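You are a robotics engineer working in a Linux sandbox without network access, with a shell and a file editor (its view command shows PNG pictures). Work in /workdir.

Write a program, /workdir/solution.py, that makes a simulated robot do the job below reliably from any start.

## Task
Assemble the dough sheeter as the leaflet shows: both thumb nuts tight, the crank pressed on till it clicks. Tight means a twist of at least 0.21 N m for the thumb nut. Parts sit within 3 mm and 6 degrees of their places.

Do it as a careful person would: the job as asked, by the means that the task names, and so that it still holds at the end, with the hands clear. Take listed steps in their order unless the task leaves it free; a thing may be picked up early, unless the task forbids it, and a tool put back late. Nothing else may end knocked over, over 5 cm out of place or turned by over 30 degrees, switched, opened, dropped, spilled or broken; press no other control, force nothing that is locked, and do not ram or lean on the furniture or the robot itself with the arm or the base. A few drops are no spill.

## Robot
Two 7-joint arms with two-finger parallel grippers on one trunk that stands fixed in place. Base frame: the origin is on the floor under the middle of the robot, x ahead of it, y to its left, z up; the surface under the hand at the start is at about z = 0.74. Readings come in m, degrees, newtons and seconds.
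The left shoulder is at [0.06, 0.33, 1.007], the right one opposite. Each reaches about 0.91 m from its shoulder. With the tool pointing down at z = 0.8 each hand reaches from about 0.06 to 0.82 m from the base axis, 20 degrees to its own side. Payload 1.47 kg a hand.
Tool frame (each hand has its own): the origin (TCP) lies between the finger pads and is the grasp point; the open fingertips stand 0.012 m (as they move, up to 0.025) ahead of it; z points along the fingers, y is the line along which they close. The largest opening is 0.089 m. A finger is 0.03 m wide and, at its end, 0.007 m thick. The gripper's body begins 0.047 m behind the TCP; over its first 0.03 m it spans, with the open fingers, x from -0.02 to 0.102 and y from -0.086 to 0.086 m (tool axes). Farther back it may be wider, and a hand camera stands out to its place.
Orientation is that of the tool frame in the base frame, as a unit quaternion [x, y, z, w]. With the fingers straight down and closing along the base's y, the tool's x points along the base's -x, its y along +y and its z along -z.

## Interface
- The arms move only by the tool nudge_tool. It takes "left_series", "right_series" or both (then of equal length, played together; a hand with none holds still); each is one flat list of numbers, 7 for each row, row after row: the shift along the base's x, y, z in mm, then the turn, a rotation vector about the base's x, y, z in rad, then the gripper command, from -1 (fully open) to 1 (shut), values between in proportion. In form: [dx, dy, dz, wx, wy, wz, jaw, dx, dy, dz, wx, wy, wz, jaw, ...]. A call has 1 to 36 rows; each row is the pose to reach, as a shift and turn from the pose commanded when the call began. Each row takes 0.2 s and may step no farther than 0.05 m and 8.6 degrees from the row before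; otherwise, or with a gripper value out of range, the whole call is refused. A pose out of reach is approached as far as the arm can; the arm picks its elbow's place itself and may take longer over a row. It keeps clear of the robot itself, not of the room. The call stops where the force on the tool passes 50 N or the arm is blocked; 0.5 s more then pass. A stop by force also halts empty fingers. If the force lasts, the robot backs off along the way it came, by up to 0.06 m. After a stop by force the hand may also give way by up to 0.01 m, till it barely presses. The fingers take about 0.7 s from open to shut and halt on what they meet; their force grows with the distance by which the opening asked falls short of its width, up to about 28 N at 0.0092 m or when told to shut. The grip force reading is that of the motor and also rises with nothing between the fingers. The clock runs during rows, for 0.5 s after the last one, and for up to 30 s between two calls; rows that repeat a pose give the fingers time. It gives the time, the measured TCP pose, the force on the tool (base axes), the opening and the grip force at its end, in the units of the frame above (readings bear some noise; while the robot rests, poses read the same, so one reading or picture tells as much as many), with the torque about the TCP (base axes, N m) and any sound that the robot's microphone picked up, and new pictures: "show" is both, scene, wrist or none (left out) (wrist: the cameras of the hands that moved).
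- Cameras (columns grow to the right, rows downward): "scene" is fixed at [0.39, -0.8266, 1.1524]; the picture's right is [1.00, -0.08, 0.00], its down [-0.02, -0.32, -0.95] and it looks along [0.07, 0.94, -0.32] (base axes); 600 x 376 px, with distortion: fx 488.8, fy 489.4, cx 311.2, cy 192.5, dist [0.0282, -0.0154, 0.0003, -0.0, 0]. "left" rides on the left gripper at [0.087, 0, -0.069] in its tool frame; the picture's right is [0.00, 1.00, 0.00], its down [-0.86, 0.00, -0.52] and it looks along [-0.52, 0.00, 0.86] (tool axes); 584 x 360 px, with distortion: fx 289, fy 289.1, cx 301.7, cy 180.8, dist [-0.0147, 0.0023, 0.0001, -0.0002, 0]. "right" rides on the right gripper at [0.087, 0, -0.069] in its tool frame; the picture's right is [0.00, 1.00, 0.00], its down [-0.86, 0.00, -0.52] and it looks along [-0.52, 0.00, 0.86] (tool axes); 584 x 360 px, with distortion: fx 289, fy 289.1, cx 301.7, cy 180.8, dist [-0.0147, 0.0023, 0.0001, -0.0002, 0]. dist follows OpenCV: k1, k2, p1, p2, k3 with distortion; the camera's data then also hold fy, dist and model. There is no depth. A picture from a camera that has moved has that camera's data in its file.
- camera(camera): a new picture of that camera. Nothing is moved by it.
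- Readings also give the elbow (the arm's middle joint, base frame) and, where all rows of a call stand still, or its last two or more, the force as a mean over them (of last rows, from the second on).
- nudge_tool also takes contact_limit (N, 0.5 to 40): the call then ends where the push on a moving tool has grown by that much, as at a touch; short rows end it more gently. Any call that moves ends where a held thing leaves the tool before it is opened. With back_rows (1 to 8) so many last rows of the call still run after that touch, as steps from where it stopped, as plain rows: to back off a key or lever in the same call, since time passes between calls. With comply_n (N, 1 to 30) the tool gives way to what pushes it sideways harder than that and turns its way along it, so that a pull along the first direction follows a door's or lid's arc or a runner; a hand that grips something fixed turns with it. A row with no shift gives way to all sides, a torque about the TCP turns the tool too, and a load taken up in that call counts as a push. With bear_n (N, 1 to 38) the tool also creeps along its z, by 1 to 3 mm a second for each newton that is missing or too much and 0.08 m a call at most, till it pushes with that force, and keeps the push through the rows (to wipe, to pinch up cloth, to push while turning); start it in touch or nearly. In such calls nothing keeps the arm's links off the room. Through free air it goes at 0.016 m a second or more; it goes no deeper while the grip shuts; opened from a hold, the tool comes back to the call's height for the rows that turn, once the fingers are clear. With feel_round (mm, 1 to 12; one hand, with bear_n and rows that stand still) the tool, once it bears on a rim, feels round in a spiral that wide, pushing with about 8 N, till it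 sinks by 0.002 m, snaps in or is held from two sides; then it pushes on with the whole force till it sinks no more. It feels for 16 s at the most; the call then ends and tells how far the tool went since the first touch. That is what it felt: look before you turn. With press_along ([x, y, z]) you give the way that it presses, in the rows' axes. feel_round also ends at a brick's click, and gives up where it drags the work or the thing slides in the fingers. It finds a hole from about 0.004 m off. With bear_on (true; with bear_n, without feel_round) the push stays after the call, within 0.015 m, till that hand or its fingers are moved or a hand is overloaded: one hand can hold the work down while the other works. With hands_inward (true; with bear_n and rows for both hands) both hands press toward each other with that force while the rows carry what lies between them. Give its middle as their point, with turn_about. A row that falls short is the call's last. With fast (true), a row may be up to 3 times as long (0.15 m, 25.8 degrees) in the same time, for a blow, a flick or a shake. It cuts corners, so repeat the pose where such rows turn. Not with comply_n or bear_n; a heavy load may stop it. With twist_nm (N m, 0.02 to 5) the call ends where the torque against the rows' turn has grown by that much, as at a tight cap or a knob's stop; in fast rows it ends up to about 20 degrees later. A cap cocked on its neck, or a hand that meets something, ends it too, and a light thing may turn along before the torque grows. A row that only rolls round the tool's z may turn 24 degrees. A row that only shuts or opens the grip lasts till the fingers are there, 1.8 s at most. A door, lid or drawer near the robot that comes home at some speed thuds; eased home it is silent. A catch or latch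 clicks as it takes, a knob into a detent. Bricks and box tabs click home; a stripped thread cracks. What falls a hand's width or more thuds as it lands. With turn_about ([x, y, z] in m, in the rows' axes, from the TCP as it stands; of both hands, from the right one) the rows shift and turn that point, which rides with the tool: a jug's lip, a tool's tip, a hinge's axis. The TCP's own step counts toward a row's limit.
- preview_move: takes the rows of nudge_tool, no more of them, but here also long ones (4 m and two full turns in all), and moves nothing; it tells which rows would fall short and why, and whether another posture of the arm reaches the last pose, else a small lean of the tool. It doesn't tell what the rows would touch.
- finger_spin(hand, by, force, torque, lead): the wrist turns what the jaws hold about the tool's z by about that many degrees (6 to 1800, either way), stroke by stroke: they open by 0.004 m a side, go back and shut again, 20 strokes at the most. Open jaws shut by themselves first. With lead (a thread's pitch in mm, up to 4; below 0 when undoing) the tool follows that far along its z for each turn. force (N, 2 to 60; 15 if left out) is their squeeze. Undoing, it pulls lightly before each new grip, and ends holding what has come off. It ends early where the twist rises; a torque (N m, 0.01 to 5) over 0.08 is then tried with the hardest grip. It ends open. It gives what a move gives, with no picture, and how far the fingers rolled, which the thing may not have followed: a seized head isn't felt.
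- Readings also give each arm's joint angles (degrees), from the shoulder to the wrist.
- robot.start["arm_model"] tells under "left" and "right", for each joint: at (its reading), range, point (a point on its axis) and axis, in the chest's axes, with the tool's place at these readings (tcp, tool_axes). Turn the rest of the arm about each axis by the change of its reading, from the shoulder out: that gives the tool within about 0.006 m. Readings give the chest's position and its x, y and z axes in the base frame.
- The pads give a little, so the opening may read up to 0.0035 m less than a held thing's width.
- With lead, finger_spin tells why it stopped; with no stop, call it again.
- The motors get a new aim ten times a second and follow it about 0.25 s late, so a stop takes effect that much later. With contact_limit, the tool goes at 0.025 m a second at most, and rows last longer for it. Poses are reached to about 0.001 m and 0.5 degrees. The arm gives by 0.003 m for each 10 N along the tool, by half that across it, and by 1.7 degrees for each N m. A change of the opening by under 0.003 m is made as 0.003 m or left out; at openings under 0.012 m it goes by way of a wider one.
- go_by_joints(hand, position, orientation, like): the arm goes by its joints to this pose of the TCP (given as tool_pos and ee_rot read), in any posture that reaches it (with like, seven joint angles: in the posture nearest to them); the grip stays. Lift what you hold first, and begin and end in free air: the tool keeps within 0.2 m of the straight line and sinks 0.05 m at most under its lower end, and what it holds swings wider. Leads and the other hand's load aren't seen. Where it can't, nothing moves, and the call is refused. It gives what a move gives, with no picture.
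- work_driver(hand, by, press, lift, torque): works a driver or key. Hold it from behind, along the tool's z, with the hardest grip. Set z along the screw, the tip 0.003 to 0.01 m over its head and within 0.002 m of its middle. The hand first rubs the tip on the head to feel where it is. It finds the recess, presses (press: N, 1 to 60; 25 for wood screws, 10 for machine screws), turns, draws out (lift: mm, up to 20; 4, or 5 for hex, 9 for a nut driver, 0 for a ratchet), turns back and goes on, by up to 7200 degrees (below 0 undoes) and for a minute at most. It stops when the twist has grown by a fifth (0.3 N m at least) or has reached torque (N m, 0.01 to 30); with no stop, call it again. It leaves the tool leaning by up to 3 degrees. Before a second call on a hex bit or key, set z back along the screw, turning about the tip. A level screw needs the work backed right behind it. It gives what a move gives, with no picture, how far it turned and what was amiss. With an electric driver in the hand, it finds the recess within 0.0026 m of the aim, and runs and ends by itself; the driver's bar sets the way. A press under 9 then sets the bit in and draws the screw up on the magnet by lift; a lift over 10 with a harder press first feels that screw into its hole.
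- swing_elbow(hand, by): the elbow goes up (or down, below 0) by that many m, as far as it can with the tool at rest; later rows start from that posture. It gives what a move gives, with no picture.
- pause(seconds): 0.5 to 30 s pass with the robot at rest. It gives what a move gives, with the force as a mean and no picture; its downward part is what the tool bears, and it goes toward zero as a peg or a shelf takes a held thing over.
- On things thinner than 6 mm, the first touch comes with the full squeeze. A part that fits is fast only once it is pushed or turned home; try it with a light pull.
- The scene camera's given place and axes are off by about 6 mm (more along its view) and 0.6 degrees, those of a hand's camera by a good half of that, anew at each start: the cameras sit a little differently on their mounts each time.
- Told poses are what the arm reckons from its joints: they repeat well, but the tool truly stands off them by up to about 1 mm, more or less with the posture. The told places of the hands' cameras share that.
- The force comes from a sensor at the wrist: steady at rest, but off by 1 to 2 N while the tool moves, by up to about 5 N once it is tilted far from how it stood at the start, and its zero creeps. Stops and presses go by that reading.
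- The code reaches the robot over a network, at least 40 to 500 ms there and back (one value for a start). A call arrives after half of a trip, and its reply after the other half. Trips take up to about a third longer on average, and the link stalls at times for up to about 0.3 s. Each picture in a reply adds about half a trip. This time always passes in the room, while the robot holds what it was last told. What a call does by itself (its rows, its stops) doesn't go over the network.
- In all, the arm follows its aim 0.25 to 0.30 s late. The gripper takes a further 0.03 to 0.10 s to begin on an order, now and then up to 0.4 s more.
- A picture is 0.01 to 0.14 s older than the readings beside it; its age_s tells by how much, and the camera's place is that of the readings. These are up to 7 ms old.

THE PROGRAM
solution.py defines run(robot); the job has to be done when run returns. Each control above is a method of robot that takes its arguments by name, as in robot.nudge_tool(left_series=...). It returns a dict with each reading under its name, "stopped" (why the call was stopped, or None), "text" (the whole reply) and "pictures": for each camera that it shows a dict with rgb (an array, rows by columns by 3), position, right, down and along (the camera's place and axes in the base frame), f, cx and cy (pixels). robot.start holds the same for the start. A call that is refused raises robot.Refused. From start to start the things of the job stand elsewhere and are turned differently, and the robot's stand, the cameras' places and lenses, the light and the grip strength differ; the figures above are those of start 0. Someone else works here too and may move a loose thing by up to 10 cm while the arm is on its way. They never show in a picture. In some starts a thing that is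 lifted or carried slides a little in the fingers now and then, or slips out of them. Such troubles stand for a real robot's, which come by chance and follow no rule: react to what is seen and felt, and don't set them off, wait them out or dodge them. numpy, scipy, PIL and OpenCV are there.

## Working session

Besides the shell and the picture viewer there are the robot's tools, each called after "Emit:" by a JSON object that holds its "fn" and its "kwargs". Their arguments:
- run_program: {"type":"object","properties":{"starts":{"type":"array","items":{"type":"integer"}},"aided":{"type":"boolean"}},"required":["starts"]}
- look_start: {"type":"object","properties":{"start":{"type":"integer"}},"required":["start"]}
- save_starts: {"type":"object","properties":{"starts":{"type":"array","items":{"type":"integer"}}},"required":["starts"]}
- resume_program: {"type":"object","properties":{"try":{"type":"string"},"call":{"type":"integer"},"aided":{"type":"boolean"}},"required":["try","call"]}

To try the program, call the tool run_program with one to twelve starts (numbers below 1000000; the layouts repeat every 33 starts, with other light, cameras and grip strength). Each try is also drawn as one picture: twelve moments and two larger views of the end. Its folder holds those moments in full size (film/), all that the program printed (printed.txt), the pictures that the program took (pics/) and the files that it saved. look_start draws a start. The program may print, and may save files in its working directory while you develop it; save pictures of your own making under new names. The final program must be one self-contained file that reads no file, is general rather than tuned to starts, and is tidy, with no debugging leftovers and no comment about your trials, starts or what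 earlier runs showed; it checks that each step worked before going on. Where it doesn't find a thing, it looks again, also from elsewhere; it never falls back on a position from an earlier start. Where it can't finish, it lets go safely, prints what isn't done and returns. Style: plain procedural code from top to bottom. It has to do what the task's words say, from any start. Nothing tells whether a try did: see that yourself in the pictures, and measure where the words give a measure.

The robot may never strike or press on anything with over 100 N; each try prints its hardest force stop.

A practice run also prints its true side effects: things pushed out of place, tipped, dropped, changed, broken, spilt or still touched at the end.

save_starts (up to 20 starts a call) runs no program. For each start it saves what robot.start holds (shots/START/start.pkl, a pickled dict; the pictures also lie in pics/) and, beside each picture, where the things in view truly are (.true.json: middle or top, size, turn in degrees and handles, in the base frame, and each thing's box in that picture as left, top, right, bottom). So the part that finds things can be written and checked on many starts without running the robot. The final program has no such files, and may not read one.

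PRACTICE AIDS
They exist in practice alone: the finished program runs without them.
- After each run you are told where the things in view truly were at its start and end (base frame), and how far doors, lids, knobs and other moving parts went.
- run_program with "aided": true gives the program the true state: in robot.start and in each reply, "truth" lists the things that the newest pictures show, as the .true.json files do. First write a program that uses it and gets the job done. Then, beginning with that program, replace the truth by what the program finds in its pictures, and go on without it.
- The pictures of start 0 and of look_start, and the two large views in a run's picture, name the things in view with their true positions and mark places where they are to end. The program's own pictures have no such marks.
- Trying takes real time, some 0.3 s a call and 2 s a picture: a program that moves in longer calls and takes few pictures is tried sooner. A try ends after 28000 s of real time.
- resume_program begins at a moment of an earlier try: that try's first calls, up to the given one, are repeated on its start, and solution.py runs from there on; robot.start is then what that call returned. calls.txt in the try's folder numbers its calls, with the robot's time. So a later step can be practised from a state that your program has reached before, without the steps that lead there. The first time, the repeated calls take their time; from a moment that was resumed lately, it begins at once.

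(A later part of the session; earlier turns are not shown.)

```bash
cd /workdir/dev; cat room.py
```

```text
from fit import *

# ----------------------------------------------------------------------------------------------------------------
# The room: what stands where, how high it is, and the way over it
# ----------------------------------------------------------------------------------------------------------------

TABLE, MAP_CORNER, MAP_SIZE = 740.0, np.array([-100, -850]), np.array([1400, 1700])
WALL_Y, ELBOW_BULK, LEAN = 620.0, 145.0, 22.0
things = []


def board_level():
    return world["frame"][2, 3] if "frame" in world else TABLE + BOARD_THICK


def pose_of(thing):
    return world["frame"] @ thing["seat"] if thing["state"] == "mounted" else thing["pose"]


def centre_of(thing):
    return apply(pose_of(thing), middle_of(thing["name"]))


def bodies(*left_out):
    """Shapes and poses of all that is known to stand in the room."""
    known = [(SHAPES["column"], pose((*arm["points"][0, :2], TABLE))) for arm in arms.values()]
    known += [(SHAPES[name], world[key]) for name, key in (("board", "frame"), ("frame", "frame"),
                                                          ("leaflet", "leaflet")) if key in world]
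    return known + [(SHAPES[thing["name"]], pose_of(thing)) for thing in things
                    if thing["state"] != "held" and not any(thing is other for other in left_out)]


def relief(known):
    """Maps of the heights in the room, one cell for each mm, with all things made wider by so many mm."""
    heights = np.full(MAP_SIZE, board_level() - BOARD_THICK, np.float32)
    for shape, T in known:
        for piece, planes in zip(shape["pieces"], np.split(shape["planes"], shape["starts"][1:])):
            corners = apply(T, piece)[:, :2] - MAP_CORNER
            low, high = (np.clip(v, 0, MAP_SIZE).astype(int) for v in (corners.min(axis=0), corners.max(axis=0) + 2))
            x, y = (np.arange(low[k], high[k]) + MAP_CORNER[k] - T[k, 3] for k in (0, 1))
            normals = planes[:, :3] @ T[:3, :3].T
            upward = np.where(abs(normals[:, 2]) < 1e-5, 1e-5, normals[:, 2])
            z = T[2, 3] - (planes[:, 3] + x[:, None, None] * normals[:, 0] + y[:, None] * normals[:, 1]) / upward
            top, bottom = z[..., upward > 0].min(axis=2), z[..., upward < 0].max(axis=2)
            cells = heights[low[0]:high[0], low[1]:high[1]]
            cells[:] = np.where(bottom <= top, np.maximum(cells, top), cells)
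    maps = {0: heights}
    for width, before in ((1, 0), (3, 1), (6, 3)):
        maps[width] = cv2.dilate(maps[before], cv2.getStructuringElement(cv2.MORPH_ELLIPSE,
                                                                        (2 * (width - before) + 1,) * 2))
    maps[18] = cv2.dilate(maps[6], np.ones((23, 23)))
    return maps


def height_at(heights, points):
    i, j = (np.clip(points[..., k] - (MAP_CORNER[k] - 0.5), 0, MAP_SIZE[k] - 1).astype(np.int32) for k in (0, 1))
    return heights.ravel()[i * MAP_SIZE[1] + j]


def headroom(heights, poses, points):
    """For each pose: the least height of the points, which ride with it, over the map."""
    poses, least = np.asarray(poses, np.float32).reshape(-1, 4, 4), [np.zeros(0)]
    for first in range(0, len(poses), 100):
        placed = apply_each(poses[first:first + 100], points.astype(np.float32))
        least.append((placed[..., 2] - height_at(heights, placed)).min(axis=1))
    return np.concatenate(least)


@functools.cache
def hand_cloud(openings):
    """Points on the hand as its fingers go between two openings: a few corners, the fingers, and the body."""
    corners = np.vstack([*finger_pieces(openings[0])[0::4], *finger_pieces(openings[1])[3::4], *BODY_PIECES[:3]])
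    return corners, np.vstack([finger_points(opening) for opening in openings]), BODY_POINTS


def lifts_needed(maps, tools, openings, most):
    """How far the hand must be raised from each pose to clear the room by a small, a fair and a wide margin."""
    corners, fingers, body = hand_cloud(tuple(round(opening) for opening in openings))
    lifts, free = np.full((len(tools), 3), np.inf), np.flatnonzero(headroom(maps[1], tools, corners) > 1.2 - most)
    for k, (finger_gap, body_gap) in enumerate(((1, 3), (3, 6), (6, 18))):
        need = np.maximum(1.2 - headroom(maps[finger_gap], tools[free], fingers),
                          min(body_gap, 8) - headroom(maps[body_gap], tools[free], body))
        free, need = free[need <= most], need[need <= most]
        lifts[free, k] = np.maximum(need, 0)
    return lifts


def parking(hand):
    """Where a hand waits while the other one works."""
    return pose((330, min(480 * SIDES[hand], world["wall"] - 190), 1090), rot(Z, 180) @ DOWN)


def reach(hand, tools):
    """Joint angles and ease for tool poses; no ease where the arm comes near the wall, the frame or the other arm."""
    tools = np.asarray(tools).reshape(-1, 4, 4)
    outline, (joints, ease) = apply_each(tools, HAND_OUTLINE), postures(hand, tools)
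    _, _, axes, points = forward(arms[hand], joints)
    to_elbow = axes[:, 4] * ((points[:, 3] - points[:, 4]) * axes[:, 4]).sum(axis=1, keepdims=True)
    forearm = points[:, 4, None] + np.linspace(0, 1, 5)[:, None] * to_elbow[:, None]
    other, frame = HANDS[hand == "left"], world["frame"][:3, 3]
    column, parked = arms[other]["points"][0], apply(parking(other), 27 * X)
    clear = (outline[..., 1].max(axis=1) < world["wall"] - 30) & ((outline[..., 1] * SIDES[hand]).min(axis=1) > -330)
    clear &= np.maximum(forearm[:, 0, 1] + 125, points[:, 3, 1] + ELBOW_BULK + 15) < world["wall"]
    clear &= np.linalg.norm(np.maximum(abs(forearm - frame) - (60, 100, 150), 0), axis=2).min(axis=1) > 95
    for near, centre, least in ((outline, column, 92), (forearm, column, 170), (outline, parked, 110)):
        ease = np.minimum(ease, 0.6 * (np.linalg.norm((near - centre)[..., :2], axis=2).min(axis=1) - least))
    return joints, np.where(clear, ease, -90)


def safe_heights():
    """The map for moves in free air: loose things may have been put anywhere, and after a bump the frame too."""
    return np.maximum(relief(bodies())[18], board_level() + (185 if world["bumped"] else 55))


def hand_points(hand):
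    """Points on the hand with what it holds, or else on its fingers all along their way to the opening asked."""
    arm = arms[hand]
    openings = [arm["opening"]] if arm["held"] else np.linspace(arm["opening"], arm["asked"], 3)
    points = [BODY_POINTS, WRIST_POINTS, *(finger_points(opening) for opening in {round(mm) for mm in openings})]
    if arm["held"]:
        points.append(apply(arm["in hand"], SHAPES[arm["held"]["name"]]["edges"][:, 0]))
    return np.vstack(points)


def eased(values, slope):
    """The least values that are no lower than these and change by no more than the slope from one to the next."""
    index = np.arange(len(values))
    return (values - slope * abs(index[:, None] - index)).max(axis=1)


def way_over(hand, path):
    """A path from the hand's pose, raised over all that is in the way: the poses that lead up, across and down."""
    start, across, to = path[0], np.array(path), path[-1]
    too_far = apply_each(across, HAND_OUTLINE)[..., 1].max(axis=1) - (world["wall"] - 30)
    across[1:-1, 1, 3] -= eased(too_far, 12)[1:-1].clip(0)
    z = across[:, 2, 3] + np.maximum(0, 12 - headroom(safe_heights(), across, hand_points(hand)))
    z = np.max([z, np.r_[z[1:], z[-1]], np.r_[z[0], z[:-1]]], axis=0)
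    z = np.minimum(np.maximum.accumulate(z), np.maximum.accumulate(z[::-1])[::-1])
    across[:, 2, 3] = eased(z, 30)
    rise = line(start, across[0]) * bool(across[0, 2, 3] > start[2, 3] + 1)
    fall = line(across[-1], to) * bool(across[-1, 2, 3] > to[2, 3] + 1)
    return rise, list(across), fall


def falls_short(hand, path):
    path = [path[k] for k in np.unique(np.linspace(0, len(path) - 1, 30).astype(int))]
    swept = np.cumsum([apart(a, b)[1] for a, b in zip([arms[hand]["aim"]] + path, path)])
    rows = rows_for(hand, path[:np.count_nonzero(swept < 170)])
    return "fall short" in world["robot"].preview_move(**{hand + "_series": rows})["text"]


def by_joints(hand, to, lean=LEAN):
    """Takes the hand to a pose in the elbow-up posture; near the wall, with the upper arm rolled by the lean."""
    arm, like = arms[hand], postures(hand, to)[0][0]
    if world["wall"] - arm["points"][0, 1] < 330:
        like[[0, 2]] += (-lean, lean)
    try:
        note(world["robot"].go_by_joints(hand=hand, position=list(to[:3, 3] / 1000), like=list(like),
                                         orientation=list(Rotation.from_matrix(to[:3, :3]).as_quat())))
        arm["aim"] = arm["tool"]
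    except world["robot"].Refused:
        raise_elbow(hand)


def straighten(hand):
    """Brings the arm back to its elbow-up posture, with the hand upright and high above where it is."""
    arm = arms[hand]
    outward = arm["tool"][:2, 3] - arm["points"][0, :2]
    place = arm["points"][0, :2] + unit(outward) * np.clip(np.linalg.norm(outward), 300, 480)
    place[1] = min(place[1], world["wall"] - 280)
    glide(hand, line(arm["aim"], shifted(arm["aim"], Z * max(0, 1080 - arm["aim"][2, 3]))))
    glide(hand, sum(way_over(hand, [arm["aim"]] + line(arm["aim"], pose((*place, 1080), arm["aim"][:3, :3]))), []))
    by_joints(hand, pose((*place, 1100), rot(Z, np.degrees(np.arctan2(outward[1], outward[0])) + 180) @ DOWN))


def raise_elbow(hand):
    """Swings the elbow back over the line from shoulder to wrist, where it has drifted to one side."""
    arm = arms[hand]
    outward = arm["tool"][:3, 3] - 245 * arm["tool"][:3, 2] - arm["points"][0]
    if abs(unit(np.cross(outward, Z)) @ (arm["elbow"] - arm["points"][0])) > 70:
        try:
            note(world["robot"].swing_elbow(hand=hand, by=0.15))
        except world["robot"].Refused:
            pass


def elbow_room(hand):
    return world["wall"] - arms[hand]["elbow"][1] - ELBOW_BULK


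def shun_wall(hand):
    """Leans the elbow away from the wall, and tells whether it has room. If not, the hand draws up and away, too."""
    here, lean = arms[hand]["aim"], -LEAN * np.sign(arms[hand]["joints"][1])
    move(hand, shifted(here, 50 * Z))
    by_joints(hand, arms[hand]["aim"], lean)
    if elbow_room(hand) > -5:
        move(hand, here)
        if elbow_room(hand) > -10:
            return True
    for shift in ((0, 0, 60), (0, -50, 80)):
        move(hand, shifted(here, shift), step=10, contact_limit=5)
    return False


def glide(hand, path):
    """Plays a path through free air in stretches so short that the elbow can't drift against the wall."""
    reply = {"stopped": None}
    while path and not reply["stopped"]:
        if elbow_room(hand) < 25 and not shun_wall(hand):
            return {"stopped": "the elbow is at the wall"}
        count = max(2, int(elbow_room(hand) / (13 + abs(arms[hand]["joints"][2]) / 4)))
        reply, path = play(hand, path[:count]), path[count:]
    return reply


def travel(hand, to, rest=1):
    """Takes the hand, and what it holds, through free air to a pose. Tells whether it got there."""
    arm = arms[hand]
    raise_elbow(hand)
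    for attempt in range(2):
        rise, across, fall = way_over(hand, route(hand, arm["aim"], to))
        joints, ease = postures(hand, arm["aim"])
        off = abs(joints[0] - arm["joints"])
        contorted = (ease[0] > 0 and off[[1, 3, 5]].max() > 45) or off[2] > 65
        if attempt == 0 and (contorted or falls_short(hand, rise + across + fall)):
            straighten(hand)
            continue
        reply = glide(hand, rise + across + [across[-1]] * (1 if fall else rest))
        if fall and not reply["stopped"] and apart(arm["aim"], arm["tool"])[0] < 8:
            reply = play(hand, fall + [to] * rest, contact_limit=8)
        distance, angle = apart(to, arm["tool"])
        arm["aim"] = twisted(arm["aim"], twist_between(arm["aim"], arm["tool"]) * (1 if distance > 3 else 0.25))
        if reply["stopped"] not in (None, OUT_OF_REACH):
            world["bumped"] |= "left the tool" not in reply["stopped"]
            return False
        if distance < 3 and angle < 1.5:
            return True
        if distance < 8 and angle < 4:
            return not move(hand, to, rest=1)["stopped"]
    return False


def park(hand):
    return apart(parking(hand), arms[hand]["tool"])[0] < 20 or travel(hand, parking(hand), rest=0)


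def take_turn(hand):
    """Gets the other hand out of this one's way."""
    park(HANDS[hand == "left"])
    world["turn"] = hand


def core_of(thing):
    """Some points inside a thing, by which to tell whether it is in sight."""
    corners = SHAPES[thing["name"]]["corners"]
    return apply(pose_of(thing), 0.6 * corners[::1 + len(corners) // 24] + 0.4 * middle_of(thing["name"]))


def look_at(hand, target, distance, pitch, earlier=(), thing=None):
    """A picture of a point, from where the hand gets to easily and at an angle to the earlier views; or None."""
    arm = arms[hand]
    choices = np.array([(turn, pitch + tip, distance + extra) for turn in range(0, 360, 15)
                        for tip in (-30, -15, 0, 15) for extra in (0, 40, 90)])
    tools = np.array([looking_at(target, *choice) for choice in choices])
    joints, ease = reach(hand, tools)
    eyes = (tools @ CAMERA)[:, :3, 3]
    cost = (abs(joints[:, 6] - arm["joints"][6]) / 150 + abs(choices[:, 1] - pitch) / 20
            + (choices[:, 2] - distance) / 40 + np.maximum(0, 30 - ease) / 15)
    for view in earlier:
        angle = np.degrees(np.arccos(np.clip(unit(eyes - target) @ unit(view["eye"][:3, 3] - target), -1, 1)))
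        cost += np.maximum(0, 48 - angle) / 6
    usable = np.flatnonzero(ease > 10)
    points = np.vstack([finger_points(89), BODY_POINTS, WRIST_POINTS])
    usable = usable[headroom(safe_heights(), tools[usable], points) > 12]
    if thing:
        core, known = core_of(thing), bodies(thing)
        cost[usable] += [8 * hidden(eyes[k], core, known).mean() for k in usable]
    arm["asked"] = arm["asked"] if arm["held"] else OPEN
    for k in usable[np.argsort(cost[usable])][:3]:
        if travel(hand, tools[k], rest=2):
            return look(hand)
    return None
```

```bash
cd /workdir/dev; cat parts.py; cat sub.py; cat /workdir/tmp/sum.sh; cat mk.sh
```

```text
from geo import *

# ----------------------------------------------------------------------------------------------------------------
# The kit. Each part's axes are those of the frame once it is mounted: x across the rollers, y along them, z up.
# ----------------------------------------------------------------------------------------------------------------

POST_Y, POST_TOP, SILL, STUD_X, STUD_TOP = 85.0, 123.0, 40.0, 20.5, 147.0
SOCKET_X, SOCKET_TOP, BRIDGE_THICK, BOARD_THICK = 59.5, 69.0, 8.0, 12.0
NUT_ON_STUD, NUT_DOWN = 146.2, 140.0
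LYING = rot(X, -90)


def frame_shape():
    pieces, marks = [box((-84.3, 84.3), (-107.5, 107.5), (3, 13.8))], []
    for side in (-1, 1):
        y, x = POST_Y * side, SOCKET_X * side
        pieces.append(box((-28.2, 28.2), (y - 6.5, y + 6.5), (13.8, SILL)))
        for end in (-1, 1):
            pieces.append(box((12.9 * end, 28.2 * end), (y - 6.5, y + 6.5), (SILL, POST_TOP)))
            pieces.append(np.array([(a * end, y + b, c) for b in (-3.6, 3.6)
                                    for a, c in ((28.2, 13.8), (57.7, 13.8), (28.2, 59))]))
        pieces.append(lathe([(2.8, POST_TOP), (2.8, STUD_TOP - 1.5), (2, STUD_TOP - 0.5)], (STUD_X * side, y), 20))
        pieces.append(box((x - 14.8, x + 14.8), (-26.8, 26.8), (13.8, SOCKET_TOP)))
        marks.append((rectangle(8.8, 20.8, SOCKET_TOP, (x, 0)), Z))
    return make_shape(pieces, marks, 3.5)


def bearing_shape(height, groove_above, groove_below):
    top, pieces = height / 2, []
    angles = np.radians(np.linspace(-90, 90, 9))
    for pair in zip(angles[:-1], angles[1:]):
        pieces.append(np.array([(5.3 * np.sin(a), y, z) for a in pair for y in (-11.5, 11.5) for z in (
            top - 5.3 * groove_above * np.cos(a), 5.3 * groove_below * np.cos(a) - top)]))
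    for end in (-1, 1):
        pieces.append(box((5.3 * end, 12 * end), (-11.5, 11.5), (-top, top)))
        pieces += [box((12 * end, 17 * end), (7.4 * side, 11.5 * side), (-top, top)) for side in (-1, 1)]
    return make_shape(pieces, (), 2.0)


def roller_shape(with_pin):
    profiles = [[(18, -58.8), (18, 58.8)], [(7, -70), (7, 70)], [(4.2, -106 if with_pin else -100), (4.2, 100)]]
    profiles += [[(3, -121.5), (3, -106)]] * with_pin
    return make_shape([lathe(p, sides=40 if p[0][0] > 10 else 20) @ LYING.T for p in profiles], (), 4.0)


def plate_shape():
    walls = [box((-34.8, 34.8), (55.8 * side, 59.7 * side), (4.3, 21.3)) for side in (-1, 1)]
    return make_shape([box((-34.8, 34.8), (-59.7, 59.7), (0, 4.3)), box((-8, 8), (-20, 20), (-14, 0)), *walls], (), 3.5)


def bridge_shape():
    pieces = [box((-23, 23), (-70, 70), (0, BRIDGE_THICK)), lathe([(23, BRIDGE_THICK), (23, 20.8)], sides=40)]
    marks = [(circle(18.7, 20.8, sides=40), Z)]
    for side in (-1, 1):
        pieces.append(box((-29, 29), (70 * side, 100 * side), (0, BRIDGE_THICK)))
        marks.append((circle(3.7, BRIDGE_THICK, (STUD_X * side, POST_Y * side), 16), Z))
    return make_shape(pieces, marks, 3.5)


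def nut_shape():
    pieces = [lathe([(13.6, -3.2), (13.6, 8)]), lathe([(7.9, -8.5), (7.9, -3.2)], sides=24)]
    return make_shape(pieces, [(circle(3.2, 8, sides=12), Z), (circle(3.2, -8.5, sides=12), -Z)], 2.5)


def duster_shape():
    return make_shape([lathe([(18, -28.5), (18, 14.7)]), lathe([(18.7, 14.7), (18.7, 23.7), (14.2, 28.2)])], (), 3.5)


def crank_shape():
    """The origin is the mouth of the bore; the arm hangs down."""
    grip = lathe([(8, -70), (11, -66.5), (11, -26), (8, -22.5)], (0, 55)) @ LYING.T
    pieces = [lathe([(11, -23.7), (11, 0)]) @ LYING.T, box((-6.3, 6.3), (-22.5, -12.3), (-60, 0)), grip]
    return make_shape(pieces, [(circle(4.2, 0, sides=12) @ LYING.T, Y)], 2.5)


def board_shape():
    """The board that the frame is fixed to, with the wooden rests for rollers, bridge and plates."""
    pieces = [box((-180, 130), (-420, 420), (-BOARD_THICK, 0))]
    pieces += [box((x - 11, x + 11), (y - 5, y + 5), (0, 29)) for x in (19, 89) for y in (198, 362)]
    pieces += [box((71, 115), (y - 4, y + 4), (0, 8)) for y in (-350, -250)]
    pieces += [box((x - 15, x + 15), (-367, -313), (0, 16)) for x in (0, -105)]
    return make_shape(pieces, (), 6.0)


def leaflet_shape():
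    """The origin is the middle of the lower edge."""
    sheet = box((0, 3), (-210, 210), (0, 297)) @ rot(Y, 27).T
    border = np.array([(0, y, z) for y, z in ((-200, 10), (200, 10), (200, 287), (-200, 287))]) @ rot(Y, 27).T
    return make_shape([sheet + 1.5 * Z, box((3, 193), (-210, 210), (0, 2))], [(border + 1.5 * Z, rot(Y, 27) @ -X)], 8.0)


SHAPES = {
    "frame": frame_shape(), "bottom bearing": bearing_shape(18, 1, 0), "middle bearing": bearing_shape(40, 1, 1),
    "top bearing": bearing_shape(25, 0, 1), "white roller": roller_shape(False), "steel roller": roller_shape(True),
    "feed plate": plate_shape(), "top bridge": bridge_shape(), "thumb nut": nut_shape(),
    "flour duster": duster_shape(), "crank handle": crank_shape(),
    "column": make_shape([lathe([(62, 0), (62, 330)], sides=12)], (), 50.0),
    "board": board_shape(), "leaflet": leaflet_shape(),
}
SHAPES = {name: shape | {"name": name} for name, shape in SHAPES.items()}
# The colours of each shape's pieces; the last one goes for the rest.
PAINT = {
    "frame": ["blue"], "bottom bearing": ["brass"], "middle bearing": ["white"], "top bearing": ["dark"],
    "white roller": ["white", "steel"], "steel roller": ["steel"], "feed plate": ["steel"], "top bridge": ["blue"],
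    "thumb nut": ["dark"], "flour duster": ["flour", "steel"], "crank handle": ["steel", "steel", "red"],
    "column": ["white"], "board": ["wood"], "leaflet": ["print"],
}
# The directions that can point down when a part lies on a flat top.
RESTS = {name: [-Z] for name in SHAPES} | {name: [-Z, Z, X, -X, Y, -Y] for name in SHAPES if "bearing" in name} | {
    "thumb nut": [-Z, Z, X], "flour duster": [-Z, Z, X], "crank handle": [X, -X], "feed plate": [-Z, Z]}
# Turns after which a part looks nearly the same.
LOOKALIKES = {"bottom bearing": [pose(turn=rot(X, 180))], "top bearing": [pose(turn=rot(X, 180))],
              "thumb nut": [pose((0, 0, z), rot(X, 180)) for z in (0, 4.8)], "steel roller": [pose(turn=rot(Z, 180))],
              "flour duster": [pose((0, 0, z), rot(X, 180)) for z in (0, -13.8)]}


def middle_of(name):
    corners = SHAPES[name]["corners"]
    return (corners.min(axis=0) + corners.max(axis=0)) / 2


# ----------------------------------------------------------------------------------------------------------------
# The hand, in tool axes
# ----------------------------------------------------------------------------------------------------------------

OPEN, PAD_HALF, PAD_LENGTH = 89.0, 15.5, 38.0
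CAMERA = pose((87, 0, -69), np.c_[Y, unit((-0.8554, 0, -0.518)), unit((-0.518, 0, 0.8554))])
DOWN = np.diag([-1.0, 1.0, -1.0])


def fingertip(opening):
    """How far the fingertips stand ahead of the TCP."""
    return 55 * np.sqrt(1 - (0.6448 - (OPEN - opening) / 110) ** 2) - 30


def finger_pieces(opening):
    y, knuckle, tip, pieces = opening / 2, 54 + 0.38 * opening, fingertip(opening), []
    for side in (-1, 1):
        pieces.append(box((-PAD_HALF, PAD_HALF), (y * side, (y + 7) * side), (tip - PAD_LENGTH, tip)))
        pieces.append(box((-9, 9), ((y + 6) * side, (y + 13) * side), (tip - 40, tip - 10)))
        pieces.append(np.array([(x, b * side, c) for x in (-14, 14) for b, c in (
            (y + 2, tip - 38), (y + 17, tip - 38), (y + 17, tip - 50), (28, -72), (13, -72))]))
        pieces.append(np.array([(x, b * side, c) for x in (-8, 8) for b, c in (
            (y + 15, tip - 39), (knuckle, tip - 62), (knuckle, tip - 80), (40, -88), (y + 10, tip - 50))]))
    return pieces


BODY_PIECES = [
    np.vstack([rectangle(22, 45, -47), rectangle(33, 50, -90), rectangle(38, 48, -155)]),
    box((-58, -30), (-17, 17), (-120, -82)),
    np.array([(x, y, z) for y in (-13, 13) for x, z in ((98, -65), (112, -85), (90, -99), (72, -78))]),
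    np.array([(x, y, z) for y in (-6, 6) for x, z in ((80, -84), (86, -95), (35, -114), (35, -128))]),
    lathe([(42, -155), (52, -170), (55, -295)], sides=10),
]


@functools.cache
def finger_points(opening):
    pieces = finger_pieces(opening)
    return np.vstack([skin(pieces[0::4], 3.5), skin([p for k, p in enumerate(pieces) if k % 4], 6.0)])


BODY_POINTS = np.vstack([skin(BODY_PIECES[:-1], 9.0), skin(BODY_PIECES[-1:], 18.0)])
# The room that the wrist may take up, on whichever side of the hand it lies.
WRIST_POINTS = skin([lathe([(125, -205), (125, -290)], sides=12)], 25.0)
HAND_OUTLINE = np.vstack([*finger_pieces(OPEN), *BODY_PIECES])
HAND_OUTLINE = HAND_OUTLINE[ConvexHull(HAND_OUTLINE).vertices]
def sub(f,a,b):
    s=open(f).read(); assert s.count(a)==1,(f,a,s.count(a)); open(f,'w').write(s.replace(a,b))
def between(f,a,b,new):
    s=open(f).read(); i=s.index(a); j=s.index(b,i) if b else len(s); open(f,'w').write(s[:i]+new+s[j:])
#!/bin/bash
# usage: sum.sh RUN
cd /workdir/runs
for d in $(ls -d $1_start*); do echo "== $d $(tail -1 $d/log.txt | cut -c1-40) minelbow $(grep ELBOW $d/log.txt | awk '{print $NF}' | sort -n | head -1) $(cat $d/printed.txt | head -2)"
grep -E "^ *[0-9]+ +[0-9]+ install:|=pick_up False|=put_in False|=make_fast False|=inspect False|set_down:|hunt:|left the tool|move_aside:|drag_clear:|travel|look_at|leant|REFUSED n|other_spot|out of reach|=press_crank|force stop|Error" $d/log.txt | awk '{w=$3; if (w=="install:") printf "\n  %s %s:",$4,$5; else printf " %s:%s",$1,(w==">>"? ($0~/leant/?"LEANT":($0~/out of reach/?"SHORT":"SLIP")) : w ($4=="False"||$4=="True"?$4:""))} END {print ""}' | grep -E "False|SLIP|SHORT|LEANT|hunt|drag|travel|look_at|REFUSED|other_spot|Error" | cut -c1-${2:-260}; done
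#!/bin/bash
cd /workdir/dev && python3 build.py geo parts arm fit room see plan find job "$@" && python3 -c "
import runpy; runpy.run_path('/workdir/solution.py')" && wc -l /workdir/solution.py
```

```bash
cd /workdir/dev; cat rec.py; cat dbg.py; ls /workdir/runs/032_start426 /workdir/runs/032_start426/pics | head -40; grep -n "pick_up" /workdir/runs/032_start426/log.txt | head -40
```

```text
import pickle,json,glob,sys,os
from job import *
from tools import overlay,around,sheet
def run_dir(tag):
    r,s=tag.split('_'); return f'/workdir/runs/{int(r):03d}_start{s}'
def load(tag):
    d=pickle.load(open(run_dir(tag)+'/records.pkl','rb')); d['dir']=run_dir(tag); d['cache']={}
    cams=[int(l.split()[0]) for l in open(d['dir']+'/calls.txt') if l.split()[-1]=='camera']
    files=sorted([f[:-4] for f in glob.glob(d['dir']+'/pics/*.png') if not os.path.basename(f).startswith('000')],key=lambda f:int(os.path.basename(f).split('_')[0]))
    d['files']=dict(zip(cams,files)); d['refused']=[int(l.split()[0]) for l in open(d['dir']+'/log.txt') if 'REFUSED' in l]
    return d
def view_of(d,m):
    key=m['call']
    if key not in d['cache']:
        f=d['files'][key-sum(k<key for k in d['refused'])]
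        p=json.load(open(f+'.json')); p['rgb']=cv2.imread(f+'.png')[:,:,::-1]
        d['cache'][key]=make_view(p)['image']
    v=dict(m,image=d['cache'][key]); v['covered']=finger_mask(v); return v
def prepare(d):
    world.clear(); things.clear(); world.update(d['world']); world['clicked']=False
    class R: start={'chest position':[0,0,1.0068],'chest axes':np.eye(3),'arm_model':d['model']}
    for h in HANDS:
        R.start.update({h+'_tool_pos':[0,0,0],h+'_ee_rot':[0,1,0,0],h+'_grip_width':0,h+'_force':[0,0,0],h+'_elbow':[0,0,0],h+'_joint angles':[0]*7})
    set_up_arms(R)
def known_of(r): return [(SHAPES[n],T) for n,T in r['known']]
def scenes_of(d,r):
    if r['frame'] is not None: world['frame']=r['frame']
    return [scene(view_of(d,m),known_of(r)) for m in r['views']]
def recs(d,call,name=None,kind=None):
    return [r for r in d['records'] if r['views'][-1]['call']==call and (r['name']!='frame' if name is None else r['name']==name) and kind in (None,r['kind'])]
def draw(v,name,T,known=(),half=None,size=420,plain=False):
    c=apply(T,middle_of(name)); dep=project(v,c)[1]
    half=half or min(260,1.5*np.linalg.norm(np.ptp(SHAPES[name]['corners'],axis=0))/2*289/dep+15)
    return overlay(v,[] if plain else [(SHAPES[name],T)],scale=size/2/half,crop=around(v,c,half),others=known,gain=1.15)
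if __name__=='__main__':
    d=load(sys.argv[1]); ims=[]; labels=[]
    for a in sys.argv[2:]:
        call,_,name=a.partition(':'); r=recs(d,int(call),name or None)[-1]
        v=view_of(d,r['views'][-1]); ims.append(draw(v,r['name'],r['pose'],known_of(r))); labels.append(f"{call} {r['name']} {r['share']:.2f}")
    sheet(ims,min(3,len(ims)),labels=labels)
import pickle, time, traceback
RECORDS=[]; POSTURES=[]; T0=time.time(); NOW=[0,0]; DEPTH=[0]; LAST=['']; TRUTH=[]
np.set_printoptions(suppress=True,linewidth=200)
def fmt(x):
    if isinstance(x,np.ndarray):
        if x.shape==(4,4):
            T=inverse(world['frame'])@x if 'frame' in world and x[2,3]>500 else x
            return f"<{' '.join(f'{v:.1f}' for v in T[:3,3])}|{' '.join(f'{v:.0f}' for v in np.degrees(rotvec(T[:3,:3])))}>"
        return '['+' '.join(f'{v:.1f}' for v in x.ravel()[:8])+']'
    if isinstance(x,(float,np.floating)): return f'{x:.2f}'
    if isinstance(x,dict):
        if 'image' in x: return f"view{x.get('call')}"
        if 'grip' in x: return f"({x['hand']} c{x['cost']:.1f} {fmt(x['grip'])} tool{fmt(x['pose']@x['grip']['pose'])} spot={fmt(x['spot'])})"
        if 'width' in x: return f"grip(w{x['width']:.0f} c{x['cost']:.1f} tip{fmt(apply(x['pose'],Z*fingertip(x['width'])))} z{fmt(x['pose'][:3,2])})"
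        if 'name' in x: return f"{x['name']}{fmt(x['pose'])}s{x.get('share',0):.2f}"
        return '{}'
    if isinstance(x,(list,tuple)): return '('+', '.join(fmt(v) for v in x)+')'
    return str(x)
def log(*a):
    with open('log.txt','a') as f: print(f'{NOW[1]:4d} {NOW[0]:4.0f}'+' '*DEPTH[0],*[fmt(x) for x in a],file=f)
def tw(A,B): t=twist_between(A,B); return np.r_[t[:3],np.degrees(t[3:])]
def brief(r):
    return ' | '.join(l[:170].replace('the force on the tool changed by as much as was asked','TOUCH') for l in r['text'].split('\n')[1:] if not l.startswith(('left','right','chest','head pan'))).replace('; the commanded pose now lies on the row\'s line, as far along as the tool got','').replace('; the commanded pose is now the measured one','')
LIMIT=[2600,1e9]
class Abort(Exception): pass
class Logged:
    def __init__(s,robot): s.r=robot; s.start=robot.start; s.Refused=robot.Refused
    def __getattr__(s,k):
        f=getattr(s.r,k)
        def g(**a):
            NOW[1]+=1
            if NOW[0]>LIMIT[0] or NOW[0]>LIMIT[1]: raise Abort()
            try: r=f(**a)
            except s.Refused as e: log('REFUSED',k,str(e)[:200]); raise
            NOW[0]=r.get('t',NOW[0]); LAST[0]=r['text']
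            if r.get('truth'): TRUTH[:]=r['truth']
            if 'left_elbow' in r:
                POSTURES.append((NOW[1],k,*[np.array(r[h+q]) for h in HANDS for q in ('_joint angles','_elbow')]))
                if 'frame' in world and world["wall"]-1000*r['left_elbow'][1]<ELBOW_BULK+8: log('ELBOW',world["wall"]-1000*r['left_elbow'][1])
            if r.get('stopped') or 'out of reach' in r['text'] or 'leant' in r['text'] or 'heard' in r['text'] or k=='finger_spin' or 'bear_n' in a:
                hs=[h for h in HANDS if h+'_series' in a or a.get('hand')==h or a.get('contact_limit',0)>21]
                b=brief(r); b='TOUCH' if b.endswith('TOUCH') and 'heard' not in b else b
                log('>>',k if k!='nudge_tool' else '',b,*[x for h in hs for x in (h,'at',1000*np.array(r[h+'_tool_pos'])-world.get('frame',np.eye(4))[:3,3],'F',np.array(r[h+'_force']),'w',1000*r[h+'_grip_width'])])
            return r
        return g
def meta(v): return {k:v[k] for k in ('K','eye','tool','opening','hand','call')}
def truth_gap(name,T):
    c=apply(T,middle_of(name)); ts=[t for t in TRUTH if t['name']==name]
    if not ts or name=='frame': return ''
    t=min(ts,key=lambda t:np.linalg.norm(1000*np.array(t['centre'])-c))
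    return f"err{fmt(c-1000*np.array(t['centre']))}t{t['tilt']}"
def trace(name,pre=False,when=None):
    f=globals()[name]
    def g(*a,**k):
        if pre: log(name+':',*a); DEPTH[0]+=1
        try: r=f(*a,**k)
        finally: DEPTH[0]-=pre
        if pre: log('='+name,r)
        elif when is None or when(r): log(name,*a,'->',r)
        return r
    globals()[name]=g
def instrument():
    G=globals(); old={k:G[k] for k in ('look','refind','search','set_jaws','run')}
    def look(h): v=old['look'](h); v['call']=NOW[1]; return v
    def refind(name,T,scenes,*a):
        r=old['refind'](name,T,scenes,*a); log('refind',name,[s['call'] for s in scenes],tw(T,r[0]),r[1],truth_gap(name,r[0]))
        RECORDS.append(dict(kind='refind',truth=list(TRUTH),name=name,start=T,pose=r[0],share=r[1],args=a,views=[meta(s) for s in scenes],known=[(b[0]['name'],b[1]) for b in scenes[0]['known']],frame=world.get('frame'))); return r
    def search(name,seed,scenes,thorough=False):
        r=old['search'](name,seed,scenes,thorough)
        if thorough: log('search',r,r['flat'],truth_gap(name,r['pose']))
        if scenes: RECORDS.append(dict(kind='search',truth=list(TRUTH),name=name,seed=seed,pose=r['pose'],share=r['share'],thorough=thorough,views=[meta(s) for s in scenes],known=[(b[0]['name'],b[1]) for b in scenes[0]['known']],frame=world.get('frame')))
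        return r
    def set_jaws(h,w): r=old['set_jaws'](h,w); log('jaws',h,w,'->',arms[h]['opening'],'F',arms[h]['force']); return r
    def run(robot):
        try: old['run'](Logged(robot))
        except Abort: log('ABORT'); print('aborted')
        except BaseException: log(traceback.format_exc()); raise
        finally:
            log('END real',time.time()-T0,'cpu',time.process_time(),'MB',__import__('resource').getrusage(0).ru_maxrss//1024)
            pickle.dump(dict(records=RECORDS,postures=POSTURES,things=things,world={k:v for k,v in world.items() if k!='robot'},model=robot.start['arm_model']),open('records.pkl','wb'))
    G.update(look=look,refind=refind,search=search,set_jaws=set_jaws,run=run)
    for n in 'survey follow_frame install inspect hunt pick_up set_down put_in release make_fast bear brace tighten move_aside push_crank_home press_crank make_room drag_clear lift_off'.split(): trace(n,True)
    for n in 'plan line_up choose_goal see_in_seat straighten lose by_joints other_spot plan_drag'.split(): trace(n)
    eb=G['end_brace']
    def end_brace(): log('end_brace',arms['left']['tool'],arms['left']['aim'],arms['left']['force']); eb(); log('parked',arms['left']['tool'],arms['left']['aim'])
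    G['end_brace']=end_brace
    fs=G['falls_short']
    def falls_short(h,p):
        r=fs(h,p)
        if r: log('falls_short',h,arms[h]['joints'],p[-1],LAST[0][:260].replace('\n',' | '))
        return r
    G['falls_short']=falls_short
    trace('travel',when=lambda r:not r); trace('look_at',when=lambda r:r is None)
    fi=G['install']
    def install(n,s): LIMIT[1]=NOW[0]+(650 if n=='thumb nut' else 420); r=fi(n,s); LIMIT[1]=1e9; return r
    G['install']=install
    f=G['find']
    def find(views,names,*a):
        r=f(views,names,*a)
        if names: log('find',names if len(names)<5 else len(names),'->',r if len(r)<5 else len(r))
        return r
    G['find']=find
instrument()
/workdir/runs/032_start426:
calls.txt
film
film.png
log.txt
pics
printed.txt
records.pkl
solution.py

/workdir/runs/032_start426/pics:
000_left.json
000_left.png
000_right.json
000_right.png
000_scene.json
000_scene.png
005_right.json
005_right.png
022_left.json
022_left.png
037_right.json
037_right.png
041_right.json
041_right.png
046_right.json
046_right.png
050_right.json
050_right.png
053_right.json
053_right.png
057_right.json
057_right.png
060_right.json
060_right.png
072_left.json
072_left.png
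078_left.json
078_left.png
086_left.json
22:  95  178  pick_up: left bottom bearing<-69.9 246.9 7.7|-0 0 157>s0.55 <-69.9 246.9 7.7|-0 -0 -23> grip(w23 c0.6 tip[0.0 0.0 -6.0] z[0.0 0.0 -1.0])
27: 103  197  =pick_up True
51: 129  240  pick_up: left bottom bearing<-127.5 443.8 -1.6|5 -125 -125>s0.60 <-127.5 443.8 -1.6|-90 -4 4> grip(w34 c0.5 tip[0.0 8.0 -0.0] z[0.0 1.0 -0.0])
56: 139  268  =pick_up True
67: 158  296  pick_up: left bottom bearing<-59.8 270.2 10.6|-53 90 -91>s0.52 <-59.8 270.2 10.6|-53 90 -91> grip(w34 c1.9 tip[0.0 -0.5 3.2] z[0.0 0.9 -0.5])
72: 168  322  =pick_up True
83: 187  354  pick_up: left bottom bearing<-79.7 210.2 7.9|-0 -0 -30>s0.53 <-79.7 210.2 7.9|-0 0 150> grip(w23 c0.6 tip[0.0 0.0 -6.0] z[0.0 0.0 -1.0])
88: 195  370  =pick_up True
112: 218  409  pick_up: left white roller<17.7 279.7 26.7|-0 -2 0>s0.62 <17.7 279.7 26.7|-0 180 -0> grip(w36 c0.1 tip[0.0 0.0 8.0] z[0.0 0.0 1.0])
117: 226  428  =pick_up True
142: 252  471  pick_up: left middle bearing<-179.3 310.5 18.8|-0 0 45>s0.61 <-179.3 310.5 18.8|166 69 -0> grip(w23 c0.2 tip[-0.0 0.0 10.0] z[-0.0 0.0 1.0])
147: 261  497  =pick_up True
159: 272  511  pick_up: left middle bearing<-82.3 248.2 19.3|0 -0 -171>s0.60 <-82.3 248.2 19.3|179 14 0> grip(w23 c0.4 tip[-0.0 0.0 6.0] z[-0.0 0.0 1.0])
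164: 282  534  =pick_up True
189: 310  583  pick_up: left middle bearing<-30.1 408.6 18.9|0 0 161>s0.54 <-30.1 408.6 18.9|177 -30 -0> grip(w23 c0.4 tip[-0.0 0.0 6.0] z[-0.0 0.0 1.0])
194: 319  605  =pick_up True
218: 343  646  pick_up: left steel roller<88.4 280.5 26.6|-0 7 0>s0.52 <88.4 280.5 26.6|0 -0 0> grip(w36 c0.1 tip[0.0 0.0 -8.0] z[0.0 0.0 -1.0])
223: 352  669  =pick_up True
235: 362  682  pick_up: left steel roller<50.5 193.9 18.1|-0 -0 13>s0.50 <50.5 193.9 18.1|-0 -0 13> grip(w36 c1.4 tip[0.0 -24.0 -8.0] z[0.0 0.0 -1.0])
238: 370  701  =pick_up False
244: 377  710  pick_up: left steel roller<50.4 193.4 18.0|-0 -0 13>s0.49 <50.4 193.4 18.0|-20 179 -0> grip(w36 c1.4 tip[0.0 -24.0 10.0] z[0.0 0.0 1.0])
247: 384  725  =pick_up False
253: 391  735  pick_up: left steel roller<50.8 192.4 17.8|-0 -0 13>s0.51 <50.8 192.4 17.8|-0 -0 13> grip(w36 c1.4 tip[0.0 -24.0 -8.0] z[0.0 0.0 -1.0])
256: 398  750  =pick_up False
262: 405  759  pick_up: left steel roller<50.3 192.7 17.6|-1 2 13>s0.49 <50.3 192.7 17.6|-1 -0 13> grip(w36 c1.4 tip[0.0 -24.0 -8.0] z[0.0 0.0 -1.0])
265: 412  775  =pick_up False
271: 419  784  pick_up: right steel roller<50.5 192.9 18.2|-0 -3 13>s0.52 <50.5 192.9 18.2|3 -30 13> grip(w36 c2.6 tip[0.0 -24.7 0.4] z[0.0 -0.3 -1.0])
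277: 432  815  =pick_up True
302: 459  860  pick_up: left top bearing<-105.6 330.9 11.1|-0 -0 -64>s0.58 <-105.6 330.9 11.1|-0 -0 -64> grip(w23 c0.8 tip[0.0 0.0 -6.0] z[0.0 0.0 -1.0])
307: 470  885  =pick_up True
331: 495  924  pick_up: left top bearing<-198.4 391.4 5.0|-0 -24 -1>s0.56 <-198.4 391.4 5.0|-0 -24 -1> grip(w23 c0.9 tip[-1.0 0.0 -3.9] z[-0.3 0.0 -1.0])
336: 505  946  =pick_up True
360: 531  989  pick_up: right feed plate<-148.2 -283.7 14.3|-3 -3 -96>s0.68 <-148.2 -283.7 14.3|-3 -3 -96> grip(w4 c0.6 tip[0.0 57.8 6.8] z[0.0 0.0 -1.0])
365: 541 1012  =pick_up True
390: 562 1049  pick_up: right feed plate<-118.5 -403.8 14.0|3 -1 12>s0.64 <-118.5 -403.8 14.0|1 4 -168> grip(w4 c0.6 tip[0.0 57.8 6.8] z[0.0 0.0 -1.0])
395: 572 1070  =pick_up False
401: 578 1079  pick_up: right feed plate<-106.9 -403.4 14.5|0 -0 16>s0.50 <-106.9 -403.4 14.5|0 0 -164> grip(w4 c0.6 tip[0.0 57.8 6.8] z[0.0 0.0 -1.0])
406: 586 1094  =pick_up True
434: 609 1151  pick_up: right top bridge<94.1 -299.7 7.5|-0 -0 0>s0.75 <94.1 -299.7 7.5|-0 -0 0> grip(w46 c0.1 tip[0.0 0.0 -4.0] z[0.0 0.0 -1.0])
439: 617 1168  =pick_up True
```

```bash
cd /workdir/dev; export OMP_NUM_THREADS=1 OPENBLAS_NUM_THREADS=1; sed -n 218,280p /workdir/runs/032_start426/log.txt | cut -c1-220; cat tools.py
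```

```text
 343  646  pick_up: left steel roller<88.4 280.5 26.6|-0 7 0>s0.52 <88.4 280.5 26.6|0 -0 0> grip(w36 c0.1 tip[0.0 0.0 -8.0] z[0.0 0.0 -1.0])
 348  661   refind steel roller (348) [-0.5 0.4 -0.0 -0.2 0.2 -0.2] 0.38 err[-0.5 1.2 1.3]t90
 351  667   jaws left 0 -> 35.20 F [0.5 -0.2 0.9]
 351  667   lift_off: left
 352  669   =lift_off True
 352  669  =pick_up True
 352  669  put_in: left <0.0 0.0 98.0|0 0 0>
 352  669   choose_goal left <0.0 0.0 98.0|0 0 0> -> (<-0.0 0.0 98.0|-0 -0 -0>, 0.00)
 354  671   >>  stopped in row 8 (left hand): the held thing left the tool left at [46.3 144.3 192.5] F [-0.3 -1.0 0.8] w 0.00
 354  671   travel left <-0.0 -0.0 178.7|127 127 0> -> False
 354  671   line_up left <0.0 0.0 98.0|0 0 0> -> None
 354  671  =put_in False
 354  671  inspect: steel roller<45.7 144.5 31.3|0 0 0>s0.00
 362  682   search steel roller<50.5 193.9 18.1|-0 -0 13>s0.50 True err[-0.8 0.6 0.9]t89
 362  682   refind steel roller (358, 362) [8.5 5.9 -1.6 0.6 0.6 0.0] 0.05 err[0.4 -43.1 12.3]t89
 362  682  =inspect True
 362  682  plan steel roller<50.5 193.9 18.1|-0 -0 13>s0.50 <0.0 0.0 98.0|0 0 0> -> (left c2.3 grip(w36 c1.4 tip[0.0 -24.0 -8.0] z[0.0 0.0 -1.0]) tool<55.8 170.5 34.4|112 141 -0> spot=None)
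 362  682  pick_up: left steel roller<50.5 193.9 18.1|-0 -0 13>s0.50 <50.5 193.9 18.1|-0 -0 13> grip(w36 c1.4 tip[0.0 -24.0 -8.0] z[0.0 0.0 -1.0])
 367  695   refind steel roller (367) [0.2 -0.2 -0.0 -1.0 -0.5 0.1] 0.42 err[-0.6 0.3 1.0]t89
 369  699   >>  TOUCH left at [57.4 170.5 49.5] F [-1.1 -0.4 2.5] w 45.10
 370  701  =pick_up False
 370  701  inspect: steel roller<50.5 193.9 18.1|-0 -0 13>s0.50
 377  710   search steel roller<50.4 193.4 18.0|-0 -0 13>s0.49 True err[-1.0 0.1 0.7]t89
 377  710   refind steel roller (373, 377) [0.0 -0.2 0.3 -0.8 0.0 -0.2] 0.40 err[-0.8 0.3 1.3]t89
 377  710  =inspect True
 377  710  plan steel roller<50.4 193.4 18.0|-0 -0 13>s0.49 <0.0 0.0 98.0|0 0 0> -> (left c2.3 grip(w36 c1.4 tip[0.0 -24.0 10.0] z[0.0 0.0 1.0]) tool<55.6 170.0 32.3|140 -113 0> spot=None)
 377  710  pick_up: left steel roller<50.4 193.4 18.0|-0 -0 13>s0.49 <50.4 193.4 18.0|-20 179 -0> grip(w36 c1.4 tip[0.0 -24.0 10.0] z[0.0 0.0 1.0])
 381  720   refind steel roller (381) [0.3 -0.1 0.3 -0.4 0.1 0.2] 0.41 err[-0.6 0.0 1.1]t89
 383  724   >>  TOUCH left at [56.9 169.6 49.6] F [-0.4 0.2 1.6] w 44.50
 384  725  =pick_up False
 384  725  inspect: steel roller<50.4 193.4 18.0|-0 -0 13>s0.49
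 391  735   search steel roller<50.8 192.4 17.8|-0 -0 13>s0.51 True err[-0.5 -0.9 0.6]t89
 391  735   refind steel roller (387, 391) [0.2 -0.0 0.1 -0.6 -0.3 0.3] 0.42 err[-0.7 0.1 1.0]t89
 391  735  =inspect True
 391  735  plan steel roller<50.8 192.4 17.8|-0 -0 13>s0.51 <0.0 0.0 98.0|0 0 0> -> (left c4.3 grip(w36 c1.4 tip[0.0 -24.0 -8.0] z[0.0 0.0 -1.0]) tool<56.1 169.0 34.1|112 141 -0> spot=None)
 391  735  pick_up: left steel roller<50.8 192.4 17.8|-0 -0 13>s0.51 <50.8 192.4 17.8|-0 -0 13> grip(w36 c1.4 tip[0.0 -24.0 -8.0] z[0.0 0.0 -1.0])
 395  744   refind steel roller (395) [-0.2 1.2 -0.1 -1.3 0.3 0.3] 0.42 err[-0.6 0.3 0.7]t89
 397  748   >>  TOUCH left at [56.9 170.4 50.0] F [-0.2 -0.1 1.0] w 45.10
 398  750  =pick_up False
 398  750  inspect: steel roller<50.8 192.4 17.8|-0 -0 13>s0.51
 405  759   search steel roller<50.3 192.7 17.6|-1 2 13>s0.49 False err[-1.0 -0.6 0.5]t89
 405  759   refind steel roller (401, 405) [-0.5 0.4 -0.2 -0.6 0.1 -0.1] 0.40 err[-1.0 -0.5 0.5]t89
 405  759  =inspect True
 405  759  plan steel roller<50.3 192.7 17.6|-1 2 13>s0.49 <0.0 0.0 98.0|0 0 0> -> (left c4.3 grip(w36 c1.4 tip[0.0 -24.0 -8.0] z[0.0 0.0 -1.0]) tool<55.5 169.5 34.2|140 -112 1> spot=None)
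 405  759  pick_up: left steel roller<50.3 192.7 17.6|-1 2 13>s0.49 <50.3 192.7 17.6|-1 -0 13> grip(w36 c1.4 tip[0.0 -24.0 -8.0] z[0.0 0.0 -1.0])
 409  769   refind steel roller (409) [0.2 0.2 0.6 0.0 0.2 0.2] 0.41 err[-0.8 -0.3 1.0]t89
 411  773   >>  TOUCH left at [57.2 169.9 49.6] F [0.0 0.2 0.7] w 45.10
 412  775  =pick_up False
 412  775  inspect: steel roller<50.3 192.7 17.6|-1 2 13>s0.49
 419  784   search steel roller<50.5 192.9 18.2|-0 -3 13>s0.52 False err[-0.8 -0.4 1.1]t89
 419  784   refind steel roller (415, 419) [0.2 0.1 0.6 0.1 -1.0 0.2] 0.42 err[-0.8 -0.4 1.1]t89
 419  784  =inspect True
 419  784  plan steel roller<50.5 192.9 18.2|-0 -3 13>s0.52 <0.0 0.0 98.0|0 0 0> -> (right c5.6 grip(w36 c2.6 tip[0.0 -24.7 0.4] z[0.0 -0.3 -1.0]) tool<42.9 172.5 39.1|96 113 18> spot=None)
 419  784  pick_up: right steel roller<50.5 192.9 18.2|-0 -3 13>s0.52 <50.5 192.9 18.2|3 -30 13> grip(w36 c2.6 tip[0.0 -24.7 0.4] z[0.0 -0.3 -1.0])
 424  797   >> swing_elbow  right at [-244.4 -460.6 336.3] F [-0.1 0.1 0.2] w 89.00
 428  807   refind steel roller (428) [0.7 0.1 0.8 -0.0 -0.1 -0.2] 0.38 err[-0.1 -0.3 1.8]t89
 431  813   jaws right 0 -> 35.20 F [-0.1 0.6 0.5]
 431  813   lift_off: right
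 432  815   =lift_off True
 432  815  =pick_up True
 432  815  put_in: right <0.0 0.0 98.0|0 0 0>
 432  815   choose_goal right <0.0 0.0 98.0|0 0 0> -> (<-0.0 0.0 98.0|-0 -0 -0>, 0.00)
 436  821   refind steel roller (436) [0.4 -0.4 -2.3 -2.5 0.1 -0.3] 0.43 err[0.9 0.6 1.0]t88
import pickle,sys
from geo import *
def load(path):
    sh=pickle.load(open(path,'rb'))
    vs=[]
    for s in sh:
        v=make_view(s['pic']); v['tag']=s['tag']; v['cam']=s['cam']; v['told']=v['eye'].copy(); v['truth']=s.get('truth')
        if s.get('pose') is not None: v['tool']=pose(1000*s['pose'][0],s['pose'][1])
        vs.append(v)
    return vs
def overlay(v,bodies,scale=2,crop=None,gain=1.3,flip=True,others=(),col=(0,255,255)):
    im=v['image'][:,:,::-1]
    im=(255*(np.clip(im/255.*gain,0,1))**0.8).astype(np.uint8)
    if crop is None: crop=(0,0,im.shape[1],im.shape[0])
    M=np.array([[scale,0,-crop[0]*scale],[0,scale,-crop[1]*scale]],float)
    im=cv2.warpAffine(im,M,(int((crop[2]-crop[0])*scale),int((crop[3]-crop[1])*scale)),flags=cv2.INTER_CUBIC)
    for k,(sh,T) in enumerate(bodies):
        idx=seen_edges(v,sh,T,[b for j,b in enumerate(bodies) if j!=k]+list(others))
        px=(project(v,apply(T,sh['edges'][idx,0]))[0]-crop[:2])*scale
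        for p in px: cv2.circle(im,(int(p[0]*16),int(p[1]*16)),12,col,-1,cv2.LINE_AA,4)
    return np.ascontiguousarray(im[::-1,::-1]) if flip else im
def around(v,p,half):
    c=project(v,np.array(p,float))[0]
    return (c[0]-half,c[1]-half,c[0]+half,c[1]+half)
def sheet(ims,cols,out='/workdir/tmp/l.png',labels=None):
    h=max(i.shape[0] for i in ims); w=max(i.shape[1] for i in ims)
    ims=[cv2.copyMakeBorder(i,0,h-i.shape[0],0,w-i.shape[1],0) for i in ims]
    if labels:
        for i,l in zip(ims,labels): cv2.putText(i,str(l),(3,14),0,.45,(0,0,255),1,cv2.LINE_AA)
    while len(ims)%cols: ims.append(np.zeros_like(ims[0]))
    cv2.imwrite(out,np.vstack([np.hstack(ims[i:i+cols]) for i in range(0,len(ims),cols)]))
```

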